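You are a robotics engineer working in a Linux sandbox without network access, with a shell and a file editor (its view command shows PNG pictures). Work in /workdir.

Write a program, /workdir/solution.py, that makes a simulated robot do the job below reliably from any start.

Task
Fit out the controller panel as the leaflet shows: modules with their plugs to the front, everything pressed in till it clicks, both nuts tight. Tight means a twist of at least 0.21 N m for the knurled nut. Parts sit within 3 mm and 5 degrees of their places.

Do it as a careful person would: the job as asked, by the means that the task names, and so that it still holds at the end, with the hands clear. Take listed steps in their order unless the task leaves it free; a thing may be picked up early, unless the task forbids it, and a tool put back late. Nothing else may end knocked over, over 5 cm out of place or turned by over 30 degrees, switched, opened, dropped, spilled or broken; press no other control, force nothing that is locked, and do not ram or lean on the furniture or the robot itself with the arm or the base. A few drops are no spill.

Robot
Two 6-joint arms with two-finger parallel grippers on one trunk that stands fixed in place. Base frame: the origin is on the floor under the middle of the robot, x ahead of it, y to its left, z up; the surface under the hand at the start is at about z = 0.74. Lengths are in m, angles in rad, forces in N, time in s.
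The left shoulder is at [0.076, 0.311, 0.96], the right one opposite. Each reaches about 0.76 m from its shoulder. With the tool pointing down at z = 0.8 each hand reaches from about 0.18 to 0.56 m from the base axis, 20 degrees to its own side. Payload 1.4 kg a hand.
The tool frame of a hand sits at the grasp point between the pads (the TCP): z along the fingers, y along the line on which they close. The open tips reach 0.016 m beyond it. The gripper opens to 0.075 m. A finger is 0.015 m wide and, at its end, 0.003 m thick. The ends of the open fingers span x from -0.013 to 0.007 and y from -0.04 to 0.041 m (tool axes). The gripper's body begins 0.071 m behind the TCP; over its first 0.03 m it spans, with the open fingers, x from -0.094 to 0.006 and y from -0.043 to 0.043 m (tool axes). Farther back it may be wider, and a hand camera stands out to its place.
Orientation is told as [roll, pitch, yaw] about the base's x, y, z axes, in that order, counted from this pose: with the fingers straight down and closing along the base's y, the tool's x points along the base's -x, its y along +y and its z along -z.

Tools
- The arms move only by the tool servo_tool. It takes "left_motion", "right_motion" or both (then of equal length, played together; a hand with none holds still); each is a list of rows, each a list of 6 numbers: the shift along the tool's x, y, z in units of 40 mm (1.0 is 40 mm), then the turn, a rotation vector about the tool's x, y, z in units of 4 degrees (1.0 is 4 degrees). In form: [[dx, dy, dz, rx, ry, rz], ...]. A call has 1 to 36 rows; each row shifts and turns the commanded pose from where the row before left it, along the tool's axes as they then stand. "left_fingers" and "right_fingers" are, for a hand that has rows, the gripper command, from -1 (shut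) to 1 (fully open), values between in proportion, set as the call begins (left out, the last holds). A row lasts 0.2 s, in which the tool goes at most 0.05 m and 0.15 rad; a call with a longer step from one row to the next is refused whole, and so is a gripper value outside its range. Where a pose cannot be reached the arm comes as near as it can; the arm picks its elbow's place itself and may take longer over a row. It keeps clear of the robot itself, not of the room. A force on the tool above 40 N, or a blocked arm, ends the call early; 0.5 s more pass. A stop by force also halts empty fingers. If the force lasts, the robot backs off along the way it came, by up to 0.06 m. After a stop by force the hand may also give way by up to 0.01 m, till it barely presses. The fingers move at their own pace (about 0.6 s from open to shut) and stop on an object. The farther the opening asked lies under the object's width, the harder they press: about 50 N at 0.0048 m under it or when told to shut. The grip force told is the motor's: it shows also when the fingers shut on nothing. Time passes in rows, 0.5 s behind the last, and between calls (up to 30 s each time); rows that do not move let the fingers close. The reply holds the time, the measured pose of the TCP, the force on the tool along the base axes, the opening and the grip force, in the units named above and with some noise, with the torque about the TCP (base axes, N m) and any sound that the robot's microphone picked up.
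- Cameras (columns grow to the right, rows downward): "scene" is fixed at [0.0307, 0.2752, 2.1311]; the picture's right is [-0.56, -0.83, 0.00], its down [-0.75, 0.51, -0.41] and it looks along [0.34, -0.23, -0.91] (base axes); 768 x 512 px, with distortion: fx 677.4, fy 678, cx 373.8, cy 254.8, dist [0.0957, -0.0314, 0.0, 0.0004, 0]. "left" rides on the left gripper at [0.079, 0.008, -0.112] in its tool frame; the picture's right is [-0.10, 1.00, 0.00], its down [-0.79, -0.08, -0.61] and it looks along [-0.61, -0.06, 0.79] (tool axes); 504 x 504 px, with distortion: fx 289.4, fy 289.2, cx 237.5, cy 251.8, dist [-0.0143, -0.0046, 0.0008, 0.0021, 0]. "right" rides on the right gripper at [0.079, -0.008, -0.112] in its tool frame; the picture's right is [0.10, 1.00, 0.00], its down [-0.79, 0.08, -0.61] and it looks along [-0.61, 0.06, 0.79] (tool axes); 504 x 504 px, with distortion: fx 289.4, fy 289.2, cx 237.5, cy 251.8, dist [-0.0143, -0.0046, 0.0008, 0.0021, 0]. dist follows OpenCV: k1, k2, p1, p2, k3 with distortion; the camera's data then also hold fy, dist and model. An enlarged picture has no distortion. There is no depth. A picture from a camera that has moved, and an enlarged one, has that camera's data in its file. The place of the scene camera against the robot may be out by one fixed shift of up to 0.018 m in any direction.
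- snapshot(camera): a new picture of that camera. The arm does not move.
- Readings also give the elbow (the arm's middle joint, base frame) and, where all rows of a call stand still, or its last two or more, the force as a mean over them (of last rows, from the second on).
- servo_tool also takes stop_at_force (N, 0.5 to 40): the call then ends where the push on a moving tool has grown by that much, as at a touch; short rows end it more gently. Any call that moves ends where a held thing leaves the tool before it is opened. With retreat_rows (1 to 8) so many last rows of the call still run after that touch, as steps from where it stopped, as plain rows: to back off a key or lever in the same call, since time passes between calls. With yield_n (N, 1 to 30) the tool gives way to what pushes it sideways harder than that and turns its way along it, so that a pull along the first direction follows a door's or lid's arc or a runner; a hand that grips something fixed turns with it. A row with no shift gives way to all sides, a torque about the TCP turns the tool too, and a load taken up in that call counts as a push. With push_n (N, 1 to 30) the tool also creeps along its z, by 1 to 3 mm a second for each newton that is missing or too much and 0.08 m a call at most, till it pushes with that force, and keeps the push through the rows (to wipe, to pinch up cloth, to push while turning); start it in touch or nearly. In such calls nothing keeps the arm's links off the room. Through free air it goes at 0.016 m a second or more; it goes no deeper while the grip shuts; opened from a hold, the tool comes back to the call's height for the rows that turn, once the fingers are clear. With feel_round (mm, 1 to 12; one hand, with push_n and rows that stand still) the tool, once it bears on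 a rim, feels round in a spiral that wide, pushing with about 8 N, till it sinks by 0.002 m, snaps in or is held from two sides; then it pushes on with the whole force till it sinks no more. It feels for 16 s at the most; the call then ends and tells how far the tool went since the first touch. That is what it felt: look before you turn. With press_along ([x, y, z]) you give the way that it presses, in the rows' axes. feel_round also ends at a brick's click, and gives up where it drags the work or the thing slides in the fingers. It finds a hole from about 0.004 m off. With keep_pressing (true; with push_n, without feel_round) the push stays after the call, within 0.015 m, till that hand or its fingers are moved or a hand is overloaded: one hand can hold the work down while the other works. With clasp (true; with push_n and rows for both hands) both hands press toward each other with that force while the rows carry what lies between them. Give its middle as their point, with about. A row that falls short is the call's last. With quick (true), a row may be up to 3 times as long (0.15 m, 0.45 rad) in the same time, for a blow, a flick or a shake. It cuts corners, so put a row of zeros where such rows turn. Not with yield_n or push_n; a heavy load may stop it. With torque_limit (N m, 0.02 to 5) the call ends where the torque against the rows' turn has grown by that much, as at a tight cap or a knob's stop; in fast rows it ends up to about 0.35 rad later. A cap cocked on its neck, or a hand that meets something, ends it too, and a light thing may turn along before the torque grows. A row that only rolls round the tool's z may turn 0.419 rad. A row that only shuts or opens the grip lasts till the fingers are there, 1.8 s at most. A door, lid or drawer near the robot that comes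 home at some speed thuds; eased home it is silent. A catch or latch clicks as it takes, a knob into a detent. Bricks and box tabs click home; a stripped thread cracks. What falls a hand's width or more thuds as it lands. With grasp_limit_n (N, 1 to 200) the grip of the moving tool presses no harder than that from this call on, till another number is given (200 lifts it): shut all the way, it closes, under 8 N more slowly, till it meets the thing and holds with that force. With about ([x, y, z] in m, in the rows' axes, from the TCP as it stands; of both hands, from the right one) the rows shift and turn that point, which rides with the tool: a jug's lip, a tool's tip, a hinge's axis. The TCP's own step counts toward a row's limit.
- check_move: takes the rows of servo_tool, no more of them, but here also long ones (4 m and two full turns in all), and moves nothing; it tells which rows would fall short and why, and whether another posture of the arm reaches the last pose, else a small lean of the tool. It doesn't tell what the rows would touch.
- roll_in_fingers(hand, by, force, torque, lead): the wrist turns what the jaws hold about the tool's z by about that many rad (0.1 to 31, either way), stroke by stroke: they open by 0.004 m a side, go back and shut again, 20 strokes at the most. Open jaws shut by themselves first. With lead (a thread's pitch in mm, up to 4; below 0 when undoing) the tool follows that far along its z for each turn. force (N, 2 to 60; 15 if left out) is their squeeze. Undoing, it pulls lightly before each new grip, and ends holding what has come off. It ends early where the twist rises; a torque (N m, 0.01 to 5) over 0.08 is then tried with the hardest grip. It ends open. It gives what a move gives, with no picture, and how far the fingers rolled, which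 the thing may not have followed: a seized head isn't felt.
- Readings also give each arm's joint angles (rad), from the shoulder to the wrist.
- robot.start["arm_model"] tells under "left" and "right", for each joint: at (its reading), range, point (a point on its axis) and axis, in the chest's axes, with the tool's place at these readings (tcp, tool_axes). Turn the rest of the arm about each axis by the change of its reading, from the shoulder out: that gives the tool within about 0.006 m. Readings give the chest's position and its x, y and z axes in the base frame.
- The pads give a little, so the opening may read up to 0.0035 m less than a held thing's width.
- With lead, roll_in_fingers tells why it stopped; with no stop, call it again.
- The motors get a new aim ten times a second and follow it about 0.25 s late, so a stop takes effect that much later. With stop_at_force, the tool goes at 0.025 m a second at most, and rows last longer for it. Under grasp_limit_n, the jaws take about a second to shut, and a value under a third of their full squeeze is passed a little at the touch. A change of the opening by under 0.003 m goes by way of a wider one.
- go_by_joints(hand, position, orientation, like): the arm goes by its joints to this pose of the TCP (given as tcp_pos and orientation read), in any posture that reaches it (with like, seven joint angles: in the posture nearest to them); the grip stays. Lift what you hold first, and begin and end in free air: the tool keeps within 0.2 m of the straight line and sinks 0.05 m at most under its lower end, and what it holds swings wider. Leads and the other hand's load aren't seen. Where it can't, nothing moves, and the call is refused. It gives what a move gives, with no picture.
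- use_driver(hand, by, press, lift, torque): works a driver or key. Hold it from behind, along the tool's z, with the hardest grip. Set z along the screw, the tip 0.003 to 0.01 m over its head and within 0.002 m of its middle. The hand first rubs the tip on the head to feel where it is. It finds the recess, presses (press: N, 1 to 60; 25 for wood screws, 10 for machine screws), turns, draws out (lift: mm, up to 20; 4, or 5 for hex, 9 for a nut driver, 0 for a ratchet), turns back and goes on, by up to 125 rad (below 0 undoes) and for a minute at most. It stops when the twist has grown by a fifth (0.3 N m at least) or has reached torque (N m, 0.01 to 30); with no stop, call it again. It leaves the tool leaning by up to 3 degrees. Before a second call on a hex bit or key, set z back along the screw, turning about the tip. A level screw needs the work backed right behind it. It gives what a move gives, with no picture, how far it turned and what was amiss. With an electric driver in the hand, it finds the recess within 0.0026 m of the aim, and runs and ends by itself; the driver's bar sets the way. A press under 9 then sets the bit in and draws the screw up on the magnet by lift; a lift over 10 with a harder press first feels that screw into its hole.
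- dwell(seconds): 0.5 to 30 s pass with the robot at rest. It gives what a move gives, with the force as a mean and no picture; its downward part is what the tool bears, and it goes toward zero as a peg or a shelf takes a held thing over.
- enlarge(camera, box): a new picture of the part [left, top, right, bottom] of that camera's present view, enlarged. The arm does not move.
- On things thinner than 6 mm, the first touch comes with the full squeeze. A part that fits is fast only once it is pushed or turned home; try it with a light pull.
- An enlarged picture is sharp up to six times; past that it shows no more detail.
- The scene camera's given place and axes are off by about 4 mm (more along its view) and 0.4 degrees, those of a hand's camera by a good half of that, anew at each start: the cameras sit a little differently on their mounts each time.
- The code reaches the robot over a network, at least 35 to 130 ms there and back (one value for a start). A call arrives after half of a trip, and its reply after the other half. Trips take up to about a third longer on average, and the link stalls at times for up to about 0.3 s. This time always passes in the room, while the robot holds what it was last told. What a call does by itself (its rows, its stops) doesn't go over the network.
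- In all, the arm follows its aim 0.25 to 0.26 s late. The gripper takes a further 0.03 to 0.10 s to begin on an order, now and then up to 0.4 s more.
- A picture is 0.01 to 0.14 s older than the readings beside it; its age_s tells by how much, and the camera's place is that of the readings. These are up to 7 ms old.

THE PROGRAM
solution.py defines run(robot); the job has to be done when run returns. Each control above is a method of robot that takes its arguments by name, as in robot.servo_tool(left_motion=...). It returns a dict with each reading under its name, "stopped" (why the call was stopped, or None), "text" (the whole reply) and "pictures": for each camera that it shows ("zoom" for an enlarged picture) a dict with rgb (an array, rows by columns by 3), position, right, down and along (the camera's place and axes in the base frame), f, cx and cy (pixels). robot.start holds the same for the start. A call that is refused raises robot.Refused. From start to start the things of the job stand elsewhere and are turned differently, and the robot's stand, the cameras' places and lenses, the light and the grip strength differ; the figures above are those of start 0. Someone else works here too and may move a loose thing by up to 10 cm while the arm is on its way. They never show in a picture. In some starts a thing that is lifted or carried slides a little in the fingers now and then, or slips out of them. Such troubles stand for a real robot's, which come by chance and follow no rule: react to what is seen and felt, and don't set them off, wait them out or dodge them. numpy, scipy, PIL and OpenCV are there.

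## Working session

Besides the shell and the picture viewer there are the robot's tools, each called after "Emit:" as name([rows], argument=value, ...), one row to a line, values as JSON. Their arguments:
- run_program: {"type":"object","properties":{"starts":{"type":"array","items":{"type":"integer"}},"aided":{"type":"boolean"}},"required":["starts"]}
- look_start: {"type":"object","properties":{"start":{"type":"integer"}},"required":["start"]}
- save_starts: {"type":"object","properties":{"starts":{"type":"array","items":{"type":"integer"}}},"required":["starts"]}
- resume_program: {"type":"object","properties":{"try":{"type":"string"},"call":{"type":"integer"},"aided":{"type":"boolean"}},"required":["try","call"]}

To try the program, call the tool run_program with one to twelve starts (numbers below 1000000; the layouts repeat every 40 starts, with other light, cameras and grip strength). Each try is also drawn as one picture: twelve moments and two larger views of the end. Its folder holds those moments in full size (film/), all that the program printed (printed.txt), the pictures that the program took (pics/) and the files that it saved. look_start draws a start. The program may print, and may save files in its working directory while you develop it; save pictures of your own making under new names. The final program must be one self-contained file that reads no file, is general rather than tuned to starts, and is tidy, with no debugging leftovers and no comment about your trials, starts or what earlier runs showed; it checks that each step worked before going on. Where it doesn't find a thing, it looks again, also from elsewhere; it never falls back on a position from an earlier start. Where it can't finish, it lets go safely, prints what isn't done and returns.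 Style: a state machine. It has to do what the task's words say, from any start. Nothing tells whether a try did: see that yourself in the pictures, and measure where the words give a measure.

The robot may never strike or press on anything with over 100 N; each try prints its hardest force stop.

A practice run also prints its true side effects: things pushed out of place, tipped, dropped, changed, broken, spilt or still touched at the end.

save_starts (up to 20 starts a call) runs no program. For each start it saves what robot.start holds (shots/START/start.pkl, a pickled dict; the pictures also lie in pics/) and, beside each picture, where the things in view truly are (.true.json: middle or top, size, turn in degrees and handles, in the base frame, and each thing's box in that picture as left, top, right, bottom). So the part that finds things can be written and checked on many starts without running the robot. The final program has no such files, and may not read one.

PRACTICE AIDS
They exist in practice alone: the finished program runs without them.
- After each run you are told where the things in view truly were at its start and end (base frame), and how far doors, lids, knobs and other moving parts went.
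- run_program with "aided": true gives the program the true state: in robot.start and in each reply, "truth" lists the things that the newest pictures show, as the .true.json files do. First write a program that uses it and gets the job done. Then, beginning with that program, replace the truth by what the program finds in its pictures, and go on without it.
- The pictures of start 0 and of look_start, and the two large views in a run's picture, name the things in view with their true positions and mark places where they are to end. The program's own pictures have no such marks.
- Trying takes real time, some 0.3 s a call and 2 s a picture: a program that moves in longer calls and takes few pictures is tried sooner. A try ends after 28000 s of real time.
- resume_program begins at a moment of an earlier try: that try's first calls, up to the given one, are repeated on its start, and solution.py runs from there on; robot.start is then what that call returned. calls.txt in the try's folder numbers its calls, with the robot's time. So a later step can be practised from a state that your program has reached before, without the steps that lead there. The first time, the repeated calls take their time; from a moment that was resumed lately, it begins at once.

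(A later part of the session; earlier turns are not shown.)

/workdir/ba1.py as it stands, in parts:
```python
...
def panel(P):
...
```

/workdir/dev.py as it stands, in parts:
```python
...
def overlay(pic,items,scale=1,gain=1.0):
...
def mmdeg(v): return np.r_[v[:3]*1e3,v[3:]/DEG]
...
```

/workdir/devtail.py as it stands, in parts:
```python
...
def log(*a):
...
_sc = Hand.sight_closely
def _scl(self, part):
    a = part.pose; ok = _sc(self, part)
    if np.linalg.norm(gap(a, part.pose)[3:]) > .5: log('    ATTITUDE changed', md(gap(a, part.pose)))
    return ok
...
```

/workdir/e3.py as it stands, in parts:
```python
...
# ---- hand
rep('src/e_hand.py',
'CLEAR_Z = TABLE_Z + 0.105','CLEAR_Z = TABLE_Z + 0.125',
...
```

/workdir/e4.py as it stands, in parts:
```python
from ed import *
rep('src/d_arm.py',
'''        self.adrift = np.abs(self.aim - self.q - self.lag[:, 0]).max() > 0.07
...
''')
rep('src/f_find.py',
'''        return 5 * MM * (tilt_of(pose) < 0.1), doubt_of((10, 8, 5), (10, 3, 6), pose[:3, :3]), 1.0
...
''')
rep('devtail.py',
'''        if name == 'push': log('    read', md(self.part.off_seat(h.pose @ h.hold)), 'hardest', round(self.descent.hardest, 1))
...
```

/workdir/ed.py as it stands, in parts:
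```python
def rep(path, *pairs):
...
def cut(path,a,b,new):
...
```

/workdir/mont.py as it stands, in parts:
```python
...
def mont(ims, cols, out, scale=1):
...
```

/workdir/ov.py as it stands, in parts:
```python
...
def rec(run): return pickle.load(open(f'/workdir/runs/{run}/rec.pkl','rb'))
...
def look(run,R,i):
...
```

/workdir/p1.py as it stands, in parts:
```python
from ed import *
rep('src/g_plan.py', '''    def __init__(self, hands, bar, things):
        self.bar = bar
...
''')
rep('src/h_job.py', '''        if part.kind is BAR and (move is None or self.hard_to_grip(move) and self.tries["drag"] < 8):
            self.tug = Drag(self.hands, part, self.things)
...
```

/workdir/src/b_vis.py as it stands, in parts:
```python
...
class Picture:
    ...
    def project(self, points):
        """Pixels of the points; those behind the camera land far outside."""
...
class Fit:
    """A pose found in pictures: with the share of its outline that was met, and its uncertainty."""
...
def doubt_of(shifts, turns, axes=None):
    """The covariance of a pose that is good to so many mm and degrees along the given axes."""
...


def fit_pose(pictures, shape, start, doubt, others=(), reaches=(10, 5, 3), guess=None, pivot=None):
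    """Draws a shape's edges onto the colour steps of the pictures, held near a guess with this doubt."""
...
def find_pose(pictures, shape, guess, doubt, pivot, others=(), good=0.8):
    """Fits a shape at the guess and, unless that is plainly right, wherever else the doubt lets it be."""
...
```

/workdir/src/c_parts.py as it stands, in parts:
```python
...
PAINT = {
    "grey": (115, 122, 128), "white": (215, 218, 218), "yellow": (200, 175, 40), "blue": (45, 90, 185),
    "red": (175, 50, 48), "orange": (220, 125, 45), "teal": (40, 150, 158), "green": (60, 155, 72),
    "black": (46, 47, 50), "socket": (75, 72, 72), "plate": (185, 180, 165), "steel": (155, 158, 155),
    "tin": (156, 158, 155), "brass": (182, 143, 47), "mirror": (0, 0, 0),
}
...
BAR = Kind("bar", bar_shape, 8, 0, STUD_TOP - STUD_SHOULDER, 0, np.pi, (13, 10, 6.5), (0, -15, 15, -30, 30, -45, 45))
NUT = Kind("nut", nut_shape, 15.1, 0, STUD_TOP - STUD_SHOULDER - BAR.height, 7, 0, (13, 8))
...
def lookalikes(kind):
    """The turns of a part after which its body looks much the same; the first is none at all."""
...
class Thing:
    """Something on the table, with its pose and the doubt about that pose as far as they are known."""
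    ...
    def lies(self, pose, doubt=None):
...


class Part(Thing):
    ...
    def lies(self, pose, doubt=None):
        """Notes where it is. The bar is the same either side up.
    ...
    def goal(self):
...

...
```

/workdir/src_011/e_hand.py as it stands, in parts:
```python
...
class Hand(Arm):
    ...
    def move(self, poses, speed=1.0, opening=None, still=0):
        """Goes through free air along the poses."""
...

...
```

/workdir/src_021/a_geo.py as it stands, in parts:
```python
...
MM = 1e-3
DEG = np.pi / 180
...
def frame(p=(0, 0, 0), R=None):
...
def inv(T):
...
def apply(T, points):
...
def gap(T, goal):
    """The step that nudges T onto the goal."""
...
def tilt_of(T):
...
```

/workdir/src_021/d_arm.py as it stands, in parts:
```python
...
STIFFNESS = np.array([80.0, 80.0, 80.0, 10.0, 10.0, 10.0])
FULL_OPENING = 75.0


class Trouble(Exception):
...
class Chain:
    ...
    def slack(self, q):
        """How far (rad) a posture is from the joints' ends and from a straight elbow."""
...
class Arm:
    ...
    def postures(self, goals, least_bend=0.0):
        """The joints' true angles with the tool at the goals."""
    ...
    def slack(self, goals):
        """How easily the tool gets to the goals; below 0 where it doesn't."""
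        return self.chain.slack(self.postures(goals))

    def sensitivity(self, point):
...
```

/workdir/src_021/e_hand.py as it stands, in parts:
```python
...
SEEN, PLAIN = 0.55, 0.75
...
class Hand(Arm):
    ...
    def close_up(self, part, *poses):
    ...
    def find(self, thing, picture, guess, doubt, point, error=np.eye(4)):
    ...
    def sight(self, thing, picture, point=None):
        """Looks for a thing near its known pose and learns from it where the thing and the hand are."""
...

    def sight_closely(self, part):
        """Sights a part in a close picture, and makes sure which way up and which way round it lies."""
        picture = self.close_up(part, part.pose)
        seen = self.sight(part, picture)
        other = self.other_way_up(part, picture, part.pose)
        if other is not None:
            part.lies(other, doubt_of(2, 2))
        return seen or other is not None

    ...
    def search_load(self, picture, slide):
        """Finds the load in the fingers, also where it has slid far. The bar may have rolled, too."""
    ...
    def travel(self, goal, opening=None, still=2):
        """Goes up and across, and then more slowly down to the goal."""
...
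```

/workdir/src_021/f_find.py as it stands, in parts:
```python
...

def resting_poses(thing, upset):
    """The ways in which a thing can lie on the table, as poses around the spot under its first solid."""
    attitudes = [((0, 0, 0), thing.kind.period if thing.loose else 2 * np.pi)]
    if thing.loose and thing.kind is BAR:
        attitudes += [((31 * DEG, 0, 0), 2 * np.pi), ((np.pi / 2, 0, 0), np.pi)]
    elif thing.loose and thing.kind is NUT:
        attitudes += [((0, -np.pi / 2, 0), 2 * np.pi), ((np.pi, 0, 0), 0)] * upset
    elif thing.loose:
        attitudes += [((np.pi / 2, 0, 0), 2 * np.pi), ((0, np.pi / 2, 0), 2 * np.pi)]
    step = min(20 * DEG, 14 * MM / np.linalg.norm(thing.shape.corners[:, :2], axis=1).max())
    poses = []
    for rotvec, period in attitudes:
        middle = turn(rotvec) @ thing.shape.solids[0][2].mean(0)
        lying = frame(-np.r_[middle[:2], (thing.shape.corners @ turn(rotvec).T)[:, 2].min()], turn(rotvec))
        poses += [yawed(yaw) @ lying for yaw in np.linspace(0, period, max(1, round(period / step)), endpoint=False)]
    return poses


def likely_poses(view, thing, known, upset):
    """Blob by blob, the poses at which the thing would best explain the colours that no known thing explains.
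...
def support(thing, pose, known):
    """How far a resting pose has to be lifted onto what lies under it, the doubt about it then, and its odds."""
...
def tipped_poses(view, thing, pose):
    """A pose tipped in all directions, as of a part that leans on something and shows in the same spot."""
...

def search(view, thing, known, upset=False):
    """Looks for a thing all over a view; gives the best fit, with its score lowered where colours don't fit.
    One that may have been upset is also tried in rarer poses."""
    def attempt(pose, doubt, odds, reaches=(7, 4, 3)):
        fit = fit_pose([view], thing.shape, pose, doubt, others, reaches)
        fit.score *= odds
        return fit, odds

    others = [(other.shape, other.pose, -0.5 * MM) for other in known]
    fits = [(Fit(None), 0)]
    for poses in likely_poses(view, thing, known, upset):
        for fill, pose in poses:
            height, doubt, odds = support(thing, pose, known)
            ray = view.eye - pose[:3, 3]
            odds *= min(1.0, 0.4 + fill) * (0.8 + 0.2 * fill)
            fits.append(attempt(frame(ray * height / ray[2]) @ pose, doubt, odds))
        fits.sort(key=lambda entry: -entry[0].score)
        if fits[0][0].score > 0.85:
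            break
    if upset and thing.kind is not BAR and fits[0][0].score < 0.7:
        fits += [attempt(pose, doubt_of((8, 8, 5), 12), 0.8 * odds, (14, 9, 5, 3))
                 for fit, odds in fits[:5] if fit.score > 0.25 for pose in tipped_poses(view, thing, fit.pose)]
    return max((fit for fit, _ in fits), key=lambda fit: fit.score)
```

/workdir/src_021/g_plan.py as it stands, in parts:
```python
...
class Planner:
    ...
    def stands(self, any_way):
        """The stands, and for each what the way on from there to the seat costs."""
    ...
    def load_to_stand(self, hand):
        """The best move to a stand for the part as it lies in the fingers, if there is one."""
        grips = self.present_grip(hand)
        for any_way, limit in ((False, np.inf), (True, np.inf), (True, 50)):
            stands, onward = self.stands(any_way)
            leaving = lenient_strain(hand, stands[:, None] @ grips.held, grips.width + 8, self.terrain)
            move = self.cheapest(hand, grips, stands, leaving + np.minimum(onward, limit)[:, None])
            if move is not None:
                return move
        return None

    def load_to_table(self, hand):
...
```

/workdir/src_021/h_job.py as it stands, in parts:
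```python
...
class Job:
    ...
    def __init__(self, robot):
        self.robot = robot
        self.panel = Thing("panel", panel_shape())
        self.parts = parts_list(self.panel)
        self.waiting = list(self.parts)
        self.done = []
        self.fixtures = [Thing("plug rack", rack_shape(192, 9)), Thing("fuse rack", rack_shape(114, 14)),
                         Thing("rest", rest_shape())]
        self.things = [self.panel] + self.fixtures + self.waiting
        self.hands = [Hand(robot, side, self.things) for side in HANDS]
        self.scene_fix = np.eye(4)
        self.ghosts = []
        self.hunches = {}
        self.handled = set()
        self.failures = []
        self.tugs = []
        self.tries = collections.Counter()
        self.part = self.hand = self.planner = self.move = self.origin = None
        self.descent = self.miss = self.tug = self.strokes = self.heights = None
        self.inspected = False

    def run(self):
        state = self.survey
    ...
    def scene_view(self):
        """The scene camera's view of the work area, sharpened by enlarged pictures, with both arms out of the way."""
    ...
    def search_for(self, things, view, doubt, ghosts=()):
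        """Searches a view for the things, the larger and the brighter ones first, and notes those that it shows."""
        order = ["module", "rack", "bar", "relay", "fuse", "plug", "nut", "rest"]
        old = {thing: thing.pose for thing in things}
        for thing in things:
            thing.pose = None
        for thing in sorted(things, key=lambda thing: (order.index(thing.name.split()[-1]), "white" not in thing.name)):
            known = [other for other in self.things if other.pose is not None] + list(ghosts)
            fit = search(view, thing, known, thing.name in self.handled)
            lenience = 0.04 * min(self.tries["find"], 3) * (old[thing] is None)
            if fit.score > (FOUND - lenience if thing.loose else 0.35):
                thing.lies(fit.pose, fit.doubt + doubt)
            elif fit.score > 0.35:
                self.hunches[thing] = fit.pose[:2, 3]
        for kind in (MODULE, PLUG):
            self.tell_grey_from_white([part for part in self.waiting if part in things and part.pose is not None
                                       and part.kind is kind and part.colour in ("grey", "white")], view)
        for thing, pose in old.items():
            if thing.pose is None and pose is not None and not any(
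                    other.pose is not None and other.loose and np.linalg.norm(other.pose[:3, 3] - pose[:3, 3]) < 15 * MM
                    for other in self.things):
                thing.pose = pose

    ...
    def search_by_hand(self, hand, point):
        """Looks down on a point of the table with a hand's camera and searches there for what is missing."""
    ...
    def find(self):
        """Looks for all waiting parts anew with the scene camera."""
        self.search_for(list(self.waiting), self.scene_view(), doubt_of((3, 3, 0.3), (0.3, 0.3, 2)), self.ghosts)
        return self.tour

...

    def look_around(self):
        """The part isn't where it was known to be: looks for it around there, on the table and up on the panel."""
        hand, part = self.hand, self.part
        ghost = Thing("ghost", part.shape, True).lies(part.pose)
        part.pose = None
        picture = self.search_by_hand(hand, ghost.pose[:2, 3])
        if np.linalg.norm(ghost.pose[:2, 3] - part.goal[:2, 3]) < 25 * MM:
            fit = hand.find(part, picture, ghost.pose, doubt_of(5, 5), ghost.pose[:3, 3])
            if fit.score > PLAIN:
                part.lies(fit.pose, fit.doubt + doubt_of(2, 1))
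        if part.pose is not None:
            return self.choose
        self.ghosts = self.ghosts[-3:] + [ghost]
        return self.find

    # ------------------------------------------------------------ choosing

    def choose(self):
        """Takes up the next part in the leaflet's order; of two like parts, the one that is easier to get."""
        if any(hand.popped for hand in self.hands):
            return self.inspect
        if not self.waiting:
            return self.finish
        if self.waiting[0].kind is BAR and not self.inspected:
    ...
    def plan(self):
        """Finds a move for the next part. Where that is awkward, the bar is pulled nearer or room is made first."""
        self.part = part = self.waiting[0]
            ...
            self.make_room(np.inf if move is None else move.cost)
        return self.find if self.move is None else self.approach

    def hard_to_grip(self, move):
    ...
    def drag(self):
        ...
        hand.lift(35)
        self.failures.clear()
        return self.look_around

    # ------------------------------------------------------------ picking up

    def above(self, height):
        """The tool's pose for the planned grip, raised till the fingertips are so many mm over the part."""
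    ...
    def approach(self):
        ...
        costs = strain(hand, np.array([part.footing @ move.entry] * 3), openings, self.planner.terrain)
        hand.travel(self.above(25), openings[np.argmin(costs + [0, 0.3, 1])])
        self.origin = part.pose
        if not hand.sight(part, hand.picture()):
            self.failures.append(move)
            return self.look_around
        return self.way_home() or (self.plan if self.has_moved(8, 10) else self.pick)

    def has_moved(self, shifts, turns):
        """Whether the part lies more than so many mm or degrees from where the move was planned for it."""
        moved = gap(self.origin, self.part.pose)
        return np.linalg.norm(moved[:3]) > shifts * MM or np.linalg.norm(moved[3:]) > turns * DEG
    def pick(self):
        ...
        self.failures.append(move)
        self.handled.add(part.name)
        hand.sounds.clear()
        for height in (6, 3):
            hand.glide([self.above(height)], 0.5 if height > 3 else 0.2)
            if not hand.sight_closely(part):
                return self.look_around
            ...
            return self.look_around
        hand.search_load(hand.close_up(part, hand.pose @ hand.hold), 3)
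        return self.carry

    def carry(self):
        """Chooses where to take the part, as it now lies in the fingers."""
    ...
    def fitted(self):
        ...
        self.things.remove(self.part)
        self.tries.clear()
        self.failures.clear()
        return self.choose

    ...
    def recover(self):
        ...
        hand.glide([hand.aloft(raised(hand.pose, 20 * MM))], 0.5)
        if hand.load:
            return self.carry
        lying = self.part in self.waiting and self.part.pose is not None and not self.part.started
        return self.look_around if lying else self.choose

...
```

```bash
cd /workdir && sed -i 's/, "mirror": (0, 0, 0),/,/' src/c_parts.py && cat > t18.py <<'E'
"""refit logged nut looks with the present code"""
from ov import *
shape=NUT.make(PAINT['brass']); out=[]
for run in sys.argv[1:]:
    R=rec(run); idx=[i for i,L in enumerate(R['looks']) if L['name']=='brass nut']
    for i in idx[::max(1,len(idx)//25)]:
        pics,S,O,L=look(run,R,i)
        f=find_pose(pics,shape,L['guess'],L['doubt'],L['pivot'],O)
        g=mmdeg(gap(L['pose'],f.pose)); out.append((L['score'],f.score,np.linalg.norm(g[:2]),g[2],tilt_of(L['guess'])/DEG,i))
o=np.array(out); up=o[:,4]<30
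print('upright',up.sum(),'old',np.percentile(o[up,0],[2,10,50,90]),'new',np.percentile(o[up,1],[2,10,50,90]),'dxy',np.percentile(o[up,2],[50,90,98]),'dz',np.percentile(o[up,3],[2,10,50,90,98]))
print(o[~up].round(2)[:40,[0,1,2,4,5]].T)
E
python t18.py 021_start0 021_start17 021_start18 021_start19 021_start5 2>&1 | tail -12; python t18.py 018_start0 018_start1 018_start9 018_start3 2>&1 | tail -4
```

```text
upright 79 old [0.43 0.75 0.95 0.99] new [0.43 0.72 0.96 0.99] dxy [0.02 0.25 3.19] dz [-0.48 -0.1   0.    0.08  0.26]
[[  0.59   0.55   0.27   0.53   0.65   0.44   0.7    0.48   0.3    0.34   0.36   0.35   0.32   0.34   0.33   0.34   0.34   0.33   0.42   0.31   0.4    0.39   0.48   0.38   0.48   0.37   0.58   0.53
    0.62   0.58   0.     0.51   0.46   0.55   0.48   0.37   0.54   0.52   0.55   0.44]
 [  0.51   0.5    0.55   0.53   0.57   0.47   0.5    0.47   0.49   0.39   0.47   0.42   0.51   0.42   0.43   0.43   0.4    0.45   0.67   0.44   0.54   0.53   0.66   0.38   0.56   0.48   0.71   0.73
    0.62   0.56   0.     0.43   0.55   0.56   0.39   0.61   0.63   0.57   0.5    0.49]
 [  7.46   6.45   6.83   0.    10.41  12.1    6.52  12.08   1.39   2.2    5.43   7.34   7.68   5.63   7.81   6.51   8.94  14.83   4.52   7.21   5.22   2.38   2.93   0.     6.82   7.8    0.49   1.04
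    0.03   0.19   0.     9.09  12.1    1.12   5.82  14.19   5.08   1.43   0.17   1.74]
 [ 69.24  69.47  64.19  30.67  90.03  90.12  66.18  67.43  64.99  89.99  89.97  89.99  61.63  90.02  90.01  90.    90.04  89.97 165.97  89.99 165.18  67.24 166.37  36.61 167.49  82.07  90.08  90.04
   40.64  36.46  90.01  89.98  89.99  90.02  90.03  90.    90.03  90.02  90.    89.99]
 [ 13.    14.    21.    23.    25.    26.    28.    29.    31.    33.    35.    37.    39.    41.    43.    45.    47.    49.    51.    53.    55.    57.    59.    61.    63.    65.    67.    68.
   70.    71.    25.    27.    29.    31.    33.    35.    37.    39.    41.    42.  ]]
  File "/workdir/ov.py", line 3, in rec
    def rec(run): return pickle.load(open(f'/workdir/runs/{run}/rec.pkl','rb'))
                                     ~~~~^^^^^^^^^^^^^^^^^^^^^^^^^^^^^^^^^^^^^
FileNotFoundError: [Errno 2] No such file or directory: '/workdir/runs/018_start3/rec.pkl'
```

```bash
cd /workdir && ls -d runs/018_start* | sed 's/.*start//' | tr '\n' ' '; python t18.py 018_start0 018_start1 018_start9 018_start13 019_start9 2>&1 | tail -6 | cut -c1-250; grep -E "search brass|fit#.*brass|ATTI" runs/021_start19/log.txt | sed -n 20,50p | cut -c1-110
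```

```text
0 1 11 12 13 14 16 4 5 7 8 9 upright 147 old [0.8  0.91 0.97 0.99] new [0.81 0.94 0.98 0.99] dxy [0.03 0.16 0.27] dz [-0.09 -0.06  0.    0.03  0.06]
[]
[113 193s]    search brass nut 0.91 60 [515. 200. 740.] up [  0.  -0. 100.]
[113 193s]    search brass nut 0.83 29 [494. 261. 754.] up [100.  -0.   0.]
[116 206s]    fit#24 brass nut 0.95/36 d [-0.1  3.4 -1.3  0.2  0.1  0.3] prior [ 8.6  8.   5.2  1.5  1.5 12.3]
[118 207s]    fit#25 brass nut 0.89/75 d [ 0.3 -0.8 -3.  -0.7 -0.1  3.5] prior [ 4.1  5.2  3.1  1.3  1.1 12.2]
[122 212s]    fit#26 brass nut 0.88/159 d [  0.4   2.2   3.  -12.1   0.9  -5.3] prior [1.5 3.  3.  6.  6.  6. 
[131 234s]    fit#27 brass nut 0.72/22 d [-0.3  1.  -2.   0.2  0.3  0.4] prior [6.3 6.  4.6 1.5 1.4 3.6] post 
[133 235s]    fit#28 brass nut 0.78/66 d [-0.9 -0.3  0.5 -0.2  0.   2.6] prior [4.1 4.  2.  1.4 1.1 3.2] post 
[137 241s]    fit#29 brass nut 0.83/119 d [-0.4  0.1  1.3  0.   0.   0.2] prior [2.9 0.9 3.  1.  2.9 0.7] post
[140 248s]    fit#30 brass nut 0.79/111 d [-0.1 -0.1 -0.   0.1 -0.1  0.1] prior [1.6 2.6 3.  3.5 2.1 0.7] post
[148 262s]    search brass nut 0.73 37 [ 358. -118.  754.] up [100.  -0.  -0.]
[148 262s]    search brass nut 0.00
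[152 275s]    fit#32 brass nut 0.39/60 d [ 2.2 -2.2 -0.5 -0.2  0.  -0.2] prior [8.6 7.5 5.1 1.1 1.4 3.6] post 
[154 280s]    search brass nut 0.47 30 [ 350. -132.  753.] up [82. 50. 27.]
[154 280s]    search brass nut 0.47 30 [ 350. -132.  753.] up [82. 50. 27.]
[165 288s]    search brass nut 0.82 46 [522. 337. 755.] up [  -0.   -0. -100.]
[165 288s]    search brass nut 0.56 26 [810. -99. 754.] up [100.   0.   0.]
[168 304s]    fit#34 brass nut 0.80/38 d [-2.4  2.  -2.2  0.2  0.4 -0. ] prior [6.3 5.9 3.9 1.  1.1 4.9] post 
[170 306s]    fit#35 brass nut 0.62/100 d [-1.   2.3  0.4  0.3 -0.4  1. ] prior [4.  4.4 1.9 0.9 0.9 4.9] post
[175 312s]    fit#36 brass nut 0.96/101 d [ 1.3  0.  -0.2 -0.   1.   0.1] prior [3.  0.6 3.  0.7 3.  0.7] post
[178 319s]    fit#37 brass nut 0.62/101 d [-0.   0.  -0.   0.   0.1  0.1] prior [1.6 2.6 3.  3.5 2.1 0.7] post
[185 332s]    search brass nut 0.92 28 [363. 124. 754.] up [100.  -0.   0.]
[189 345s]    fit#39 brass nut 0.39/60 d [-0.   4.2  0.6  0.2 -0.   0.1] prior [8.9 8.3 5.2 1.2 1.3 3.1] post 
[192 350s]    search brass nut 0.57 27 [ 360. -114.  754.] up [100.  -0.  -0.]
[195 360s]    fit#41 brass nut 0.51/60 d [-20.8  25.9  18.5   1.4  -0.6  -0.5] prior [8.5 7.2 4.7 1.  1.3 3.3]
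[197 365s]    search brass nut 0.46 31 [ 348. -131.  754.] up [100.  -0.  -0.]
[208 371s]    search brass nut 0.55 23 [808. 108. 754.] up [100.  -0.  -0.]
[208 371s]    search brass nut 0.55 23 [370. 116. 754.] up [100.  -0.   0.]
[218 371s]    search brass nut 0.55 26 [810. -99. 754.] up [100.   0.   0.]
[218 371s]    search brass nut 0.55 26 [810. -99. 754.] up [100.   0.   0.]
[228 371s]    search brass nut 0.55 26 [810. -99. 754.] up [100.   0.   0.]
[228 371s]    search brass nut 0.55 26 [810. -99. 754.] up [100.   0.   0.]
```

```bash
cd /workdir && cat > t19.py <<'E'
from ov import *
shape=NUT.make(PAINT['brass']); ims=[]
for a in sys.argv[1:]:
    if '_' in a: run=a; R=rec(run); continue
    pics,S,O,L=look(run,R,int(a))
    f=find_pose(pics,shape,L['guess'],L['doubt'],L['pivot'],O); print(run,a,round(L['score'],2),round(f.score,2),f.count,mmdeg(gap(L['guess'],f.pose)).round())
    c=pics[0].project(apply(f.pose,shape.corners)); r=max(30,np.ptp(c,axis=0).max()*.8); k=130/r; c=c.mean(0)*k
    im=overlay(pics[0],[(shape,f.pose,O)],k,.8); ims.append(cv2.getRectSubPix(im,(260,260),(float(c[0]),float(c[1]))))
mont(ims,5,'/workdir/v/a.png',1)
E
grep -E "fit#.*brass" runs/021_start18/log.txt | tail -8 | cut -c1-60; python t19.py 021_start19 27 28 32 35 37 39 41
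```

```text
[278 557s]    fit#71 brass nut 0.64/61 d [-3.3 11.1 -0.8  3.
[282 564s]    fit#72 brass nut 0.78/61 d [ 0.7 -0.2  0.5  1.
[284 566s]    fit#73 brass nut 0.55/174 d [-0.4  0.6  1.8  3
[288 571s]    fit#74 brass nut 0.33/127 d [-1.3  2.4  3.3  4
[288 571s]    fit#75 brass nut 0.60/111 d [ 3.2 -7.2  0.2 34
[291 582s]    fit#76 brass nut 0.53/137 d [ 1.1  9.9 -3.1  1
[302 609s]    fit#78 brass nut 0.88/57 d [-0.3 -1.7  1.6 -0.
[304 610s]    fit#79 brass nut 0.90/147 d [ 0.2  0.6  0.7 -0
021_start19 27 0.72 0.88 22 [-1.  1. -2.  0.  0.  0.]
021_start19 28 0.78 0.92 66 [-1. -0.  0. -0.  0.  3.]
021_start19 32 0.39 0.78 60 [ 3. -1. -2. -0.  0.  0.]
021_start19 35 0.62 0.77 99 [-1.  2.  0.  0. -0.  2.]
021_start19 37 0.62 0.98 100 [-0. -0. -0.  0.  0.  0.]
021_start19 39 0.39 0.81 60 [ 0.  5.  0.  0. -0.  0.]
021_start19 41 0.51 0.77 60 [-1. -3. -5. -0.  0.  0.]
```

View /workdir/v/a.png

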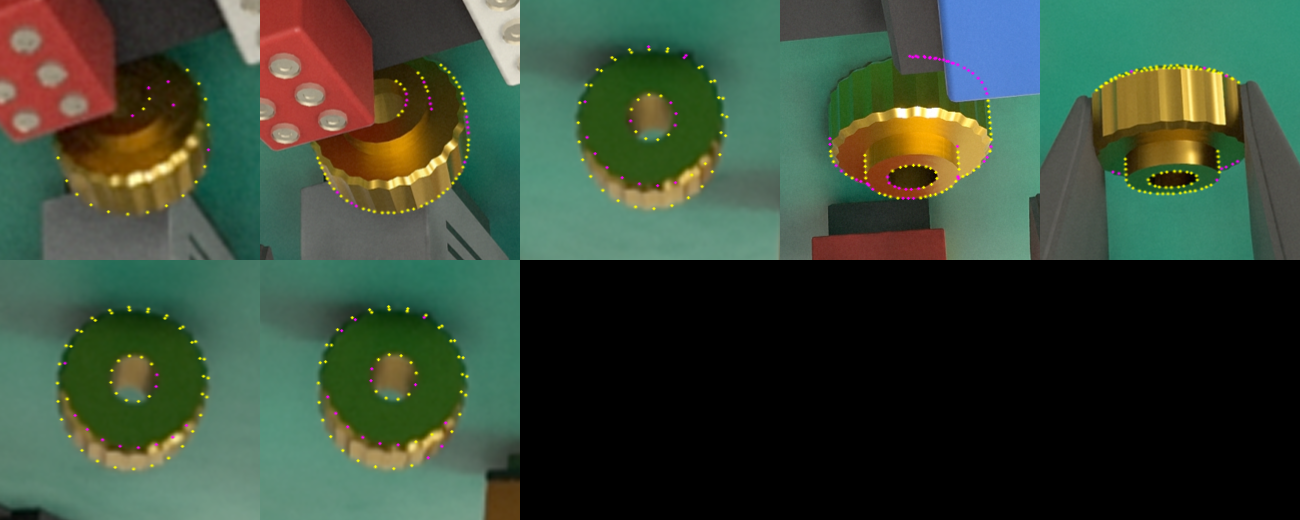

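```bash
cd /workdir && python - <<'E'
from ed import *
cut('src/f_find.py','def resting_poses(thing, upset):','    step = min(20','''def resting_poses(thing, upset):
    """The ways in which a thing can lie on the table, as poses around the spot under its first solid.
    One that was upset may also stand on its head, and a nut on its rim."""
    attitudes = [((0, 0, 0), thing.kind.period if thing.loose else 2 * np.pi)]
    if thing.loose and thing.kind is BAR:
        attitudes += [((31 * DEG, 0, 0), 2 * np.pi), ((np.pi / 2, 0, 0), np.pi)]
    elif thing.loose and thing.kind is NUT:
        attitudes += [((0, -np.pi / 2, 0), 2 * np.pi), ((np.pi, 0, 0), 0)] * upset
    elif thing.loose:
        attitudes += [((np.pi / 2, 0, 0), 2 * np.pi), ((0, np.pi / 2, 0), 2 * np.pi)] + [((np.pi, 0, 0), np.pi)] * upset
''')
cut('src/f_find.py','def search(view, thing, known, upset=False):',None,'''def search(view, thing, known, upset=False):
    """Looks for a thing all over a view; gives the best fit, with its score lowered where colours don't fit.
    One that may have been upset is tried in rarer poses too, unless a usual one fits well."""
    def attempt(pose, doubt, odds, reaches=(7, 4, 3)):
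        fit = fit_pose([view], thing.shape, pose, doubt, others, reaches)
        fit.score *= odds
        fits.append((fit, odds))
        fits.sort(key=lambda entry: -entry[0].score)

    def attempt_resting(rare):
        for poses in likely_poses(view, thing, known, rare):
            for fill, pose in poses:
                height, doubt, odds = support(thing, pose, known)
                ray = view.eye - pose[:3, 3]
                odds *= min(1.0, 0.4 + fill) * (0.8 + 0.2 * fill) * (0.92 if rare else 1)
                attempt(frame(ray * height / ray[2]) @ pose, doubt, odds)
            if fits[0][0].score > 0.85:
                break

    others = [(other.shape, other.pose, -0.5 * MM) for other in known]
    fits = [(Fit(None), 0)]
    attempt_resting(False)
    if upset and fits[0][0].score < 0.7:
        attempt_resting(True)
    if upset and fits[0][0].score < 0.7 and thing.kind is not BAR:
        for fit, odds in fits[:6]:
            for pose in tipped_poses(view, thing, fit.pose) if fit.score > 0.25 else ():
                attempt(pose, doubt_of((8, 8, 5), 12), 0.85 * odds, (14, 9, 5, 3))
    return fits[0][0]
''')
E
python t15.py 019_start3,50,0 019_start3,54,0 019_start13,800,19 019_start13,499,19 021_start3,292,3 021_start3,284,3
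```

```text
019_start3,50,0 False 0.59 60 (array([ 545.,  221.,  754.,   39., -103., -103.]), array([0., 1., 0.])) 0.8s
019_start3,50,0 True 0.78 83 (array([ 542.,  224.,  755.,   28.,  -69., -105.]), array([0.13, 0.88, 0.46])) 4.6s
019_start3,54,0 False 0.48 79 (array([ 538.,  225.,  754.,   35., -107., -107.]), array([0., 1., 0.])) 0.8s
019_start3,54,0 True 0.76 89 (array([ 532.,  233.,  754.,   27.,  -70., -105.]), array([0.15, 0.88, 0.45])) 4.4s
019_start13,800,19 False 0.44 60 (array([ 373., -243.,  740.,    0.,    0.,    6.]), array([-0.,  0.,  1.])) 0.1s
019_start13,800,19 True 0.79 32 (array([ 362., -239.,  754.,  119.,  -16.,  119.]), array([ 1.,  0., -0.])) 1.1s
019_start13,499,19 False 0.45 60 (array([442., -24., 740.,   0.,  -0.,   0.]), array([0., 0., 1.])) 0.0s
019_start13,499,19 True 0.7 46 (array([441., -33., 754., -69., -69., -69.]), array([ 1.,  0., -0.])) 2.6s
021_start3,292,3 False 0.51 51 (array([ 368., -128.,  740.,   -0.,   -0., -127.]), array([0., 0., 1.])) 0.3s
021_start3,292,3 True 0.74 74 (array([ 369., -130.,  804., -161.,  -80.,    0.]), array([ 0.  , -0.01, -1.  ])) 0.7s
021_start3,284,3 False 0.5 104 (array([ 358., -122.,  740.,   -1.,    0., -128.]), array([ 0.01, -0.01,  1.  ])) 0.2s
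021_start3,284,3 True 0.57 116 (array([ 357., -119.,  815.,  160.,   77.,   -0.]), array([-0.02,  0.03, -1.  ])) 3.0s
```

```bash
cd /workdir && python - <<'E'
from ed import *
rep('src/h_job.py',
'''        self.handled = set()
''','',
'''        self.handled.add(part.name)
''','',
'''            fit = search(view, thing, known, thing.name in self.handled)
''','''            lost = self.tries["find"] or self.misses > 1
            fit = search(view, thing, known, bool(lost) and thing.name == self.part.name)
''',
'''        self.inspected = False
''','''        self.inspected = False
        self.misses = 0
''',
'''        """Looks for all waiting parts anew with the scene camera."""
        self.search_for(list(self.waiting), self.scene_view(), doubt_of((3, 3, 0.3), (0.3, 0.3, 2)), self.ghosts)
''','''        """Looks for all waiting parts anew with the scene camera; every other time, not where that was in vain."""
        ghosts = self.ghosts if self.tries["find"] % 2 else ()
        self.search_for(list(self.waiting), self.scene_view(), doubt_of((3, 3, 0.3), (0.3, 0.3, 2)), ghosts)
''',
'''        part.pose = None
        picture = self.search_by_hand(hand, ghost.pose[:2, 3])
        if np.linalg.norm(ghost.pose[:2, 3] - part.goal[:2, 3]) < 25 * MM:
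''','''        part.pose = None
        self.misses += 1
        picture = self.search_by_hand(hand, ghost.pose[:2, 3])
        if part.pose is None or np.linalg.norm(ghost.pose[:2, 3] - part.goal[:2, 3]) < 25 * MM:
''',
'''        if part.pose is not None:
            return self.choose
        self.ghosts = self.ghosts[-3:] + [ghost]
''','''        if part.pose is not None and self.misses % 4:
            return self.choose
        self.ghosts = self.ghosts[-3:] + [ghost]
''',
'''        self.failures.clear()
        return self.look_around
''','''        self.failures.clear()
        self.misses = 0
        return self.look_around
''',
'''        hand.travel(self.above(25), openings[np.argmin(costs + [0, 0.3, 1])])
        self.origin = part.pose
        if not hand.sight(part, hand.picture()):
            self.failures.append(move)
            return self.look_around
''','''        self.failures.append(move)
        hand.travel(self.above(25), openings[np.argmin(costs + [0, 0.3, 1])])
        self.origin = part.pose
        if not hand.sight(part, hand.picture()):
            return self.look_around
        self.failures.pop()
''',
'''        hand.search_load(hand.close_up(part, hand.pose @ hand.hold), 3)
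        return self.carry
''','''        hand.search_load(hand.close_up(part, hand.pose @ hand.hold), 3)
        self.misses = 0
        return self.carry
''',
'''        self.tries.clear()
        self.failures.clear()
''','''        for notes in (self.tries, self.failures, self.ghosts):
            notes.clear()
''',
'''        if hand.load:
            return self.carry
''','''        if hand.load:
            return self.carry if self.tries["recover"] % 4 else self.set_down
''')
rep('src/g_plan.py',
'''        """The best move to a stand for the part as it lies in the fingers, if there is one."""
''','''        """The best move to a stand for the part as it lies in the fingers, if there is one.
        Should it be asked for again, that spot costs more."""
''',
'''            if move is not None:
                return move
''','''            if move is not None:
                onward += 2 * (np.linalg.norm(stands[:, :3, 3] - move.target[:3, 3], axis=1) < 50 * MM)
                return move
''')
rep('src/d_arm.py',
'''        """How easily the tool gets to the goals; below 0 where it doesn't."""
        return self.chain.slack(self.postures(goals))
''','''        """How easily the tool gets to the goals; below 0 where it doesn't, or where the wrist would meet the trunk."""
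        wrists = (goals @ inv(self.chain.tool) @ np.r_[self.chain.centre, 1])[..., :2]
        return np.minimum(self.chain.slack(self.postures(goals)), 6 * (np.linalg.norm(wrists, axis=-1) - TRUNK_BERTH))
''',
'''FULL_OPENING = 75.0
''','''FULL_OPENING = 75.0
TRUNK_BERTH = 0.23
''')
E
grep -n "search_for\|self.part\b" src/h_job.py | head -12 | cut -c1-140; grep -nE "tug|bar now|NONE|DROP|GIVING" runs/021_start9/log.txt | tail -22 | cut -c1-190 | uniq -f2 | head -14;  grep -nE "tug|bar now|NONE|DROP|GIVING|search" runs/021_start13/log.txt | tail -42 | cut -c1-190 | head -24
```

```text
31:        self.part = self.hand = self.planner = self.move = self.origin = None
67:    def search_for(self, things, view, doubt, ghosts=()):
76:            fit = search(view, thing, known, bool(lost) and thing.name == self.part.name)
105:        self.search_for(missing, Overview([picture]), doubt_of((6, 6, 1), (0.5, 0.5, 2)))
125:            self.search_for(things, view, doubt_of((2.5, 2.5, 0.3), (0.3, 0.3, 2)))
154:        self.search_for(list(self.waiting), self.scene_view(), doubt_of((3, 3, 0.3), (0.3, 0.3, 2)), ghosts)
173:        hand, part = self.hand, self.part
197:        self.part = part = self.waiting[0]
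216:        if self.part.started and self.tries["press"] < 6:
217:            return self.reach_nut if self.part.kind is NUT else self.press
229:        self.part = part = self.waiting[0]
244:        bar = self.part
46:[29 44s]     tug right tool [ -4.9   0.5  16.8   6.5 139.9  -2.4] hooked True spot [-78.4  -1.4   5. ] way [-32.   38.4   0. ] cost 8.9 bar [ 679.1 -288.4  744.4   -0.3    0.4   85.8]
50:[38 62s]     bar now [ 662.1 -269.7  745.3   -1.6   -1.1   86. ]
71:[51 85s]     DROP tin bar [ 640.2 -191.   859.6   -0.4   -2.7   -3. ] tilt 3
83:[66 94s]     tug right tool [ -4.8  -1.   16.8 -14.4 139.4   5.2] hooked False spot [ 0.  20.4 -3.6] way [ 5.7 25.4 -0. ] cost 8.8 bar [ 638.1 -175.9  745.8    5.1   40.5  162.9]
87:[75 114s]     bar now [ 641.2 -161.3  745.8    5.1   43.   162.2]
99:[88 123s]     tin bar NONE
165:[168 123s] !!!! GIVING UP on tin bar
223:[248 300s]     bar now [ 676.4 -258.1  745.7   -0.1  -43.6 -172.1]
226:[250 304s]    search tin bar 0.32 116 [ 614. -222.  746.] up [ 0. 52. 85.]
229:[261 310s]    search tin bar 0.87 135 [ 695. -235.  746.] up [ 1. 47. 88.]
236:[261 310s]     tug right tool [ -4.9  -0.5  16.8  -6.9 139.9   2.5] hooked False spot [20.  20.3 -3.9] way [ 2.4 25.9 -0. ] cost 9.4 bar [ 695.  -234.5  745.8    2.4   42.4  169.8]
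239:[265 320s]     bar now [ 695.  -234.5  745.8    2.4   42.4  169.8]
242:[267 324s]    search tin bar 0.44 114 [ 632. -224.  746.] up [-0. 50. 86.]
246:[278 331s]    search tin bar 0.16 131 [ 291. -534.  740.] up [  0.   0. 100.]
250:[280 338s]    search tin bar 0.19 100 [ 569. -218.  746.] up [-0. 51. 86.]
252:[283 346s]    search tin bar 0.17 77 [667. 196. 740.] up [  0.  -0. 100.]
254:[286 355s]    search tin bar 0.26 108 [ 619. -223.  745.] up [-0. 52. 85.]
256:[289 364s]    search tin bar 0.00
258:[292 372s]    search tin bar 0.40 111 [ 636. -224.  745.] up [-0. 53. 85.]
260:[295 383s]    search tin bar 0.00
262:[298 392s]    search tin bar 0.00
264:[301 401s]    search tin bar 0.33 126 [534. 218. 746.] up [-0. 53. 85.]
266:[304 413s]    search tin bar 0.00
269:[307 421s]    search tin bar 0.19 97 [517. 365. 746.] up [ 0. 51. 86.]
271:[310 429s]    search tin bar 0.33 117 [ 539. -249.  746.] up [  0.  -1. 100.]
276:[321 436s]    search tin bar 0.18 135 [ 281. -514.  740.] up [ -0.   0. 100.]
280:[323 443s]    search tin bar 0.22 97 [ 566. -221.  745.] up [  1.  -1. 100.]
282:[326 451s]    search tin bar 0.27 132 [535. 201. 740.] up [  0.   0. 100.]
284:[329 460s]    search tin bar 0.21 97 [ 517. -594.  740.] up [  0.  -0. 100.]
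286:[332 469s]    search tin bar 0.00
288:[335 477s]    search tin bar 0.19 76 [ 582. -219.  746.] up [-0. 51. 86.]
```

```bash
cd /workdir && sed -n 88,99p runs/021_start9/log.txt | cut -c1-150; sed -n 236,242p runs/021_start13/log.txt | cut -c1-150; python tp.py 021_start9,88,.63,-.17,.14 021_start13,261,.68,-.23,.14 021_start13,278,.68,-.23,.14 n3; cp v/a.png v/b.png; python ov.py 021_start13 c263 c265 c267 s.8 n3; python - <<'E'
import cv2,numpy as np
a=cv2.imread('/workdir/v/b.png'); b=cv2.imread('/workdir/v/a.png'); w=min(a.shape[1],b.shape[1]); cv2.imwrite('/workdir/v/a.png',np.vstack([a[:,:w],b[:,:w]]))
E
```

```text
[75 114s] == look_around tin bar
[77 117s]    fit#20 panel 0.96/380 d [ 3.6 -3.3  4.6  0.1 -0.4 -0.5] prior [5.8 4.9 4.2 0.8 0.7 0.8] post [0.4 0.5 0.5 0.1 0.2 0.1] 0.0s
[77 117s]    search tin bar 0.49 138 [ 641. -168.  740.] up [ -0.   0. 100.]
[77 117s]     tin bar None
[77 117s] == find tin bar
[88 123s]    search tin bar 0.66 33 [821. 623. 751.] up [  0. 100.  -0.]
[88 123s]     tin bar [821. 615. 751.   0. 127. 127.]
[88 123s] == tour tin bar
[88 123s]     tin bar [821. 615. 751.   0. 127. 127.]
[88 123s] == choose tin bar
[88 123s] == plan tin bar
[88 123s]     tin bar NONE
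[261 310s]     tug right tool [ -4.9  -0.5  16.8  -6.9 139.9   2.5] hooked False spot [20.  20.3 -3.9] way [ 2.4 25.9 -0. ] cost 9.4 bar [ 695.  -234.
[261 310s] == drag tin bar
[265 320s]    fit#38 tin bar 0.54/117 d [-3.5 -0.4  1.9  1.2 -0.  -0.7] prior [5.4 6.6 5.5 1.7 1.  2.1] post [1.6 1.1 1.7 1.1 0.6 0.5] 0.2s
[265 320s]     bar now [ 695.  -234.5  745.8    2.4   42.4  169.8]
[265 320s] == look_around tin bar
[267 324s]    fit#39 panel 0.95/316 d [ 0.5 -0.1  0.6 -0.  -0.1 -0.1] prior [7.  5.4 5.3 0.7 0.9 0.8] post [0.4 0.6 0.5 0.2 0.2 0.1] 0.0s
[267 324s]    search tin bar 0.44 114 [ 632. -224.  746.] up [-0. 50. 86.]
```

View /workdir/v/a.png

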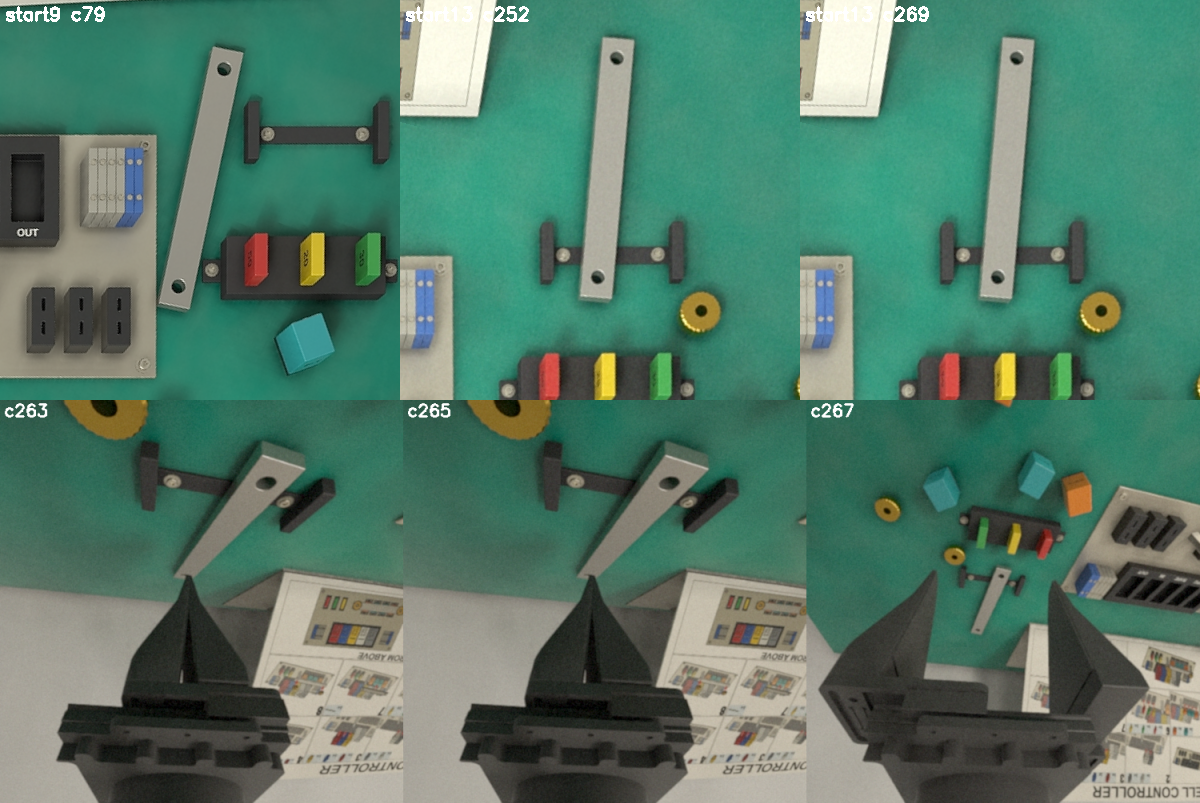

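```bash
cd /workdir && python - <<'E'
from ed import *
rep('src/e_hand.py',
'''    def sight_closely(self, part):
        """Sights a part in a close picture, and makes sure which way up and which way round it lies."""
        picture = self.close_up(part, part.pose)
''','''    def sight_closely(self, part, picture):
        """Sights a part in a close picture, and makes sure which way up and which way round it lies."""
''')
rep('src/h_job.py',
'''            if not hand.sight(part, hand.picture()):
                return self.look_around
            if self.has_moved(10, 8):''','''            if not hand.sight_closely(part, hand.picture()):
                return self.look_around
            if self.has_moved(10, 8):''',
'''hand.sight_closely(part):''','''hand.sight_closely(part, hand.close_up(part, part.pose)):''',
'''        return self.find if self.move is None else self.approach
''','''        return self.shun(part.pose) if self.move is None else self.approach
''')
cut('src/h_job.py','    def look_around(self):','    # ------------------------------------------------------------ choosing','''    def look_around(self):
        """Looks for the part around the spot where it was last known to be, on the table and up on the panel."""
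        hand, part = self.hand, self.part
        last, part.pose = part.pose, None
        self.misses += 1
        picture = self.search_by_hand(hand, last[:2, 3])
        if part.pose is None or np.linalg.norm(last[:2, 3] - part.goal[:2, 3]) < 25 * MM:
            fit = hand.find(part, picture, last, doubt_of(5, 5), last[:3, 3])
            if fit.score > PLAIN:
                part.lies(fit.pose, fit.doubt + doubt_of(2, 1))
        return self.shun(last) if part.pose is None or self.misses % 4 == 0 else self.choose

    def shun(self, pose):
        """Notes that the part wasn't to be had at a pose, so that it is sought elsewhere first."""
        self.ghosts = self.ghosts[-3:] + [Thing("ghost", self.part.shape, True).lies(pose)]
        self.part.pose = None
        return self.find

''')
rep('devtail.py','''def _scl(self, part):
    a = part.pose; ok = _sc(self, part)''','''def _scl(self, part, picture):
    a = part.pose; ok = _sc(self, part, picture)''')
E
cat > t20.py <<'E'
"""other_way_up for the bar on logged looks in the drag state"""
from ov import *
import re
shape=BAR.make(PAINT['tin'])
for run in sys.argv[1:]:
    R=rec(run); state=None
    for l in open(f'runs/{run}/log.txt'):
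        m=re.search(r'== (\w+)',l)
        if m: state=m[1]
        m=re.search(r'fit#(\d+) tin bar',l)
        if m and state=='drag':
            pics,S,O,L=look(run,R,int(m[1])); pose=L['pose'] if L['score']>SEEN else L['guess']; mid=apply(pose,shape.solids[0][2].mean(0))
            fits=[fit_pose(pics,shape,pose@fl,doubt_of(6,3),O,(14,8,4,3),pivot=mid) for fl in lookalikes(BAR)]
            merits=[f.count*(f.score-SEEN) for f in fits]; b=int(np.argmax(merits))
            print(run,m[1],f'tilt {tilt_of(pose)/DEG:.0f} {L["score"]:.2f}',np.round([f.score for f in fits],2),np.round(merits), f'CHANGE to {tilt_of(fits[b].pose)/DEG:.0f}' if merits[b]>merits[0]+12 and fits[b].score>PLAIN else '')
E
python t20.py 021_start13 021_start9 018_start0 018_start1 018_start9 018_start13 018_start4 018_start5 018_start7 018_start8 018_start11 018_start12 018_start14 018_start16 | cut -c1-120
```

```text
021_start13 36 tilt 28 0.27 [0.29 0.2  0.31 0.29] [-35. -45. -29. -35.] 
021_start13 38 tilt 28 0.54 [0.52 0.91 0.63 0.5 ] [-3. 40.  4. -5.] CHANGE to 1
021_start9 8 tilt 2 0.97 [0.99 0.83 0.64 0.55] [54. 29. 12. -0.] 
021_start9 9 tilt 2 0.95 [1.   0.89 1.   0.54] [50. 33. 36. -1.] 
021_start9 18 tilt 30 0.60 [0.6  0.84 0.59 0.51] [ 7. 33.  6. -5.] CHANGE to 7
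021_start9 19 tilt 30 0.89 [0.9  0.8  0.63 0.41] [ 23.  25.   8. -11.] 
018_start1 333 tilt 1 0.88 [0.88 0.74 0.85 0.46] [ 37.  22.  19. -10.] 
018_start1 334 tilt 1 0.90 [0.9  0.75 0.63 0.5 ] [39. 22.  9. -6.] 
018_start9 322 tilt 2 0.98 [1.   0.86 0.59 0.55] [54. 31.  5. -0.] 
018_start9 323 tilt 2 0.96 [1.   0.88 1.   0.55] [50. 34. 35.  0.] 
018_start9 325 tilt 0 0.85 [0.84 0.78 0.77 0.58] [30. 22. 14.  4.] 
018_start9 326 tilt 0 0.89 [0.89 0.71 0.88 0.59] [33. 14. 22.  5.] 
018_start4 298 tilt 0 0.86 [0.88 0.79 0.63 0.57] [35. 27.  9.  2.] 
018_start4 299 tilt 0 0.86 [0.85 0.67 0.85 0.47] [21.  9. 10. -6.] 
018_start4 301 tilt 1 0.85 [0.91 0.79 0.56 0.48] [ 49.  31.   1. -10.] 
018_start4 302 tilt 1 0.88 [0.93 0.79 0.91 0.54] [49. 28. 30. -1.] 
018_start8 309 tilt 1 0.96 [0.99 0.83 1.   0.56] [45. 24. 36.  1.] 
018_start8 310 tilt 2 0.92 [0.93 0.76 0.96 0.66] [45. 21. 30. 11.] 
018_start11 294 tilt 1 0.98 [1.   0.88 0.6  0.57] [65. 48.  8.  3.] 
018_start11 295 tilt 2 0.99 [1.   0.88 0.98 0.56] [66. 49. 38.  2.] 
018_start11 299 tilt 26 0.10 [0.09 0.11 0.09 0.11] [-41. -66. -69. -52.] 
018_start11 301 tilt 30 0.77 [0.78 0.91 0.77 0.5 ] [44. 68. 31. -9.] CHANGE to 3
018_start11 302 tilt 31 0.79 [0.79 0.91 0.78 0.48] [ 49.  75.  33. -15.] CHANGE to 4
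018_start11 303 tilt 31 0.75 [0.75 0.84 0.76 0.58] [39. 57. 30.  6.] CHANGE to 5
018_start11 305 tilt 28 0.14 [0.14 0.14 0.19 0.13] [-79. -81. -51. -82.] 
```

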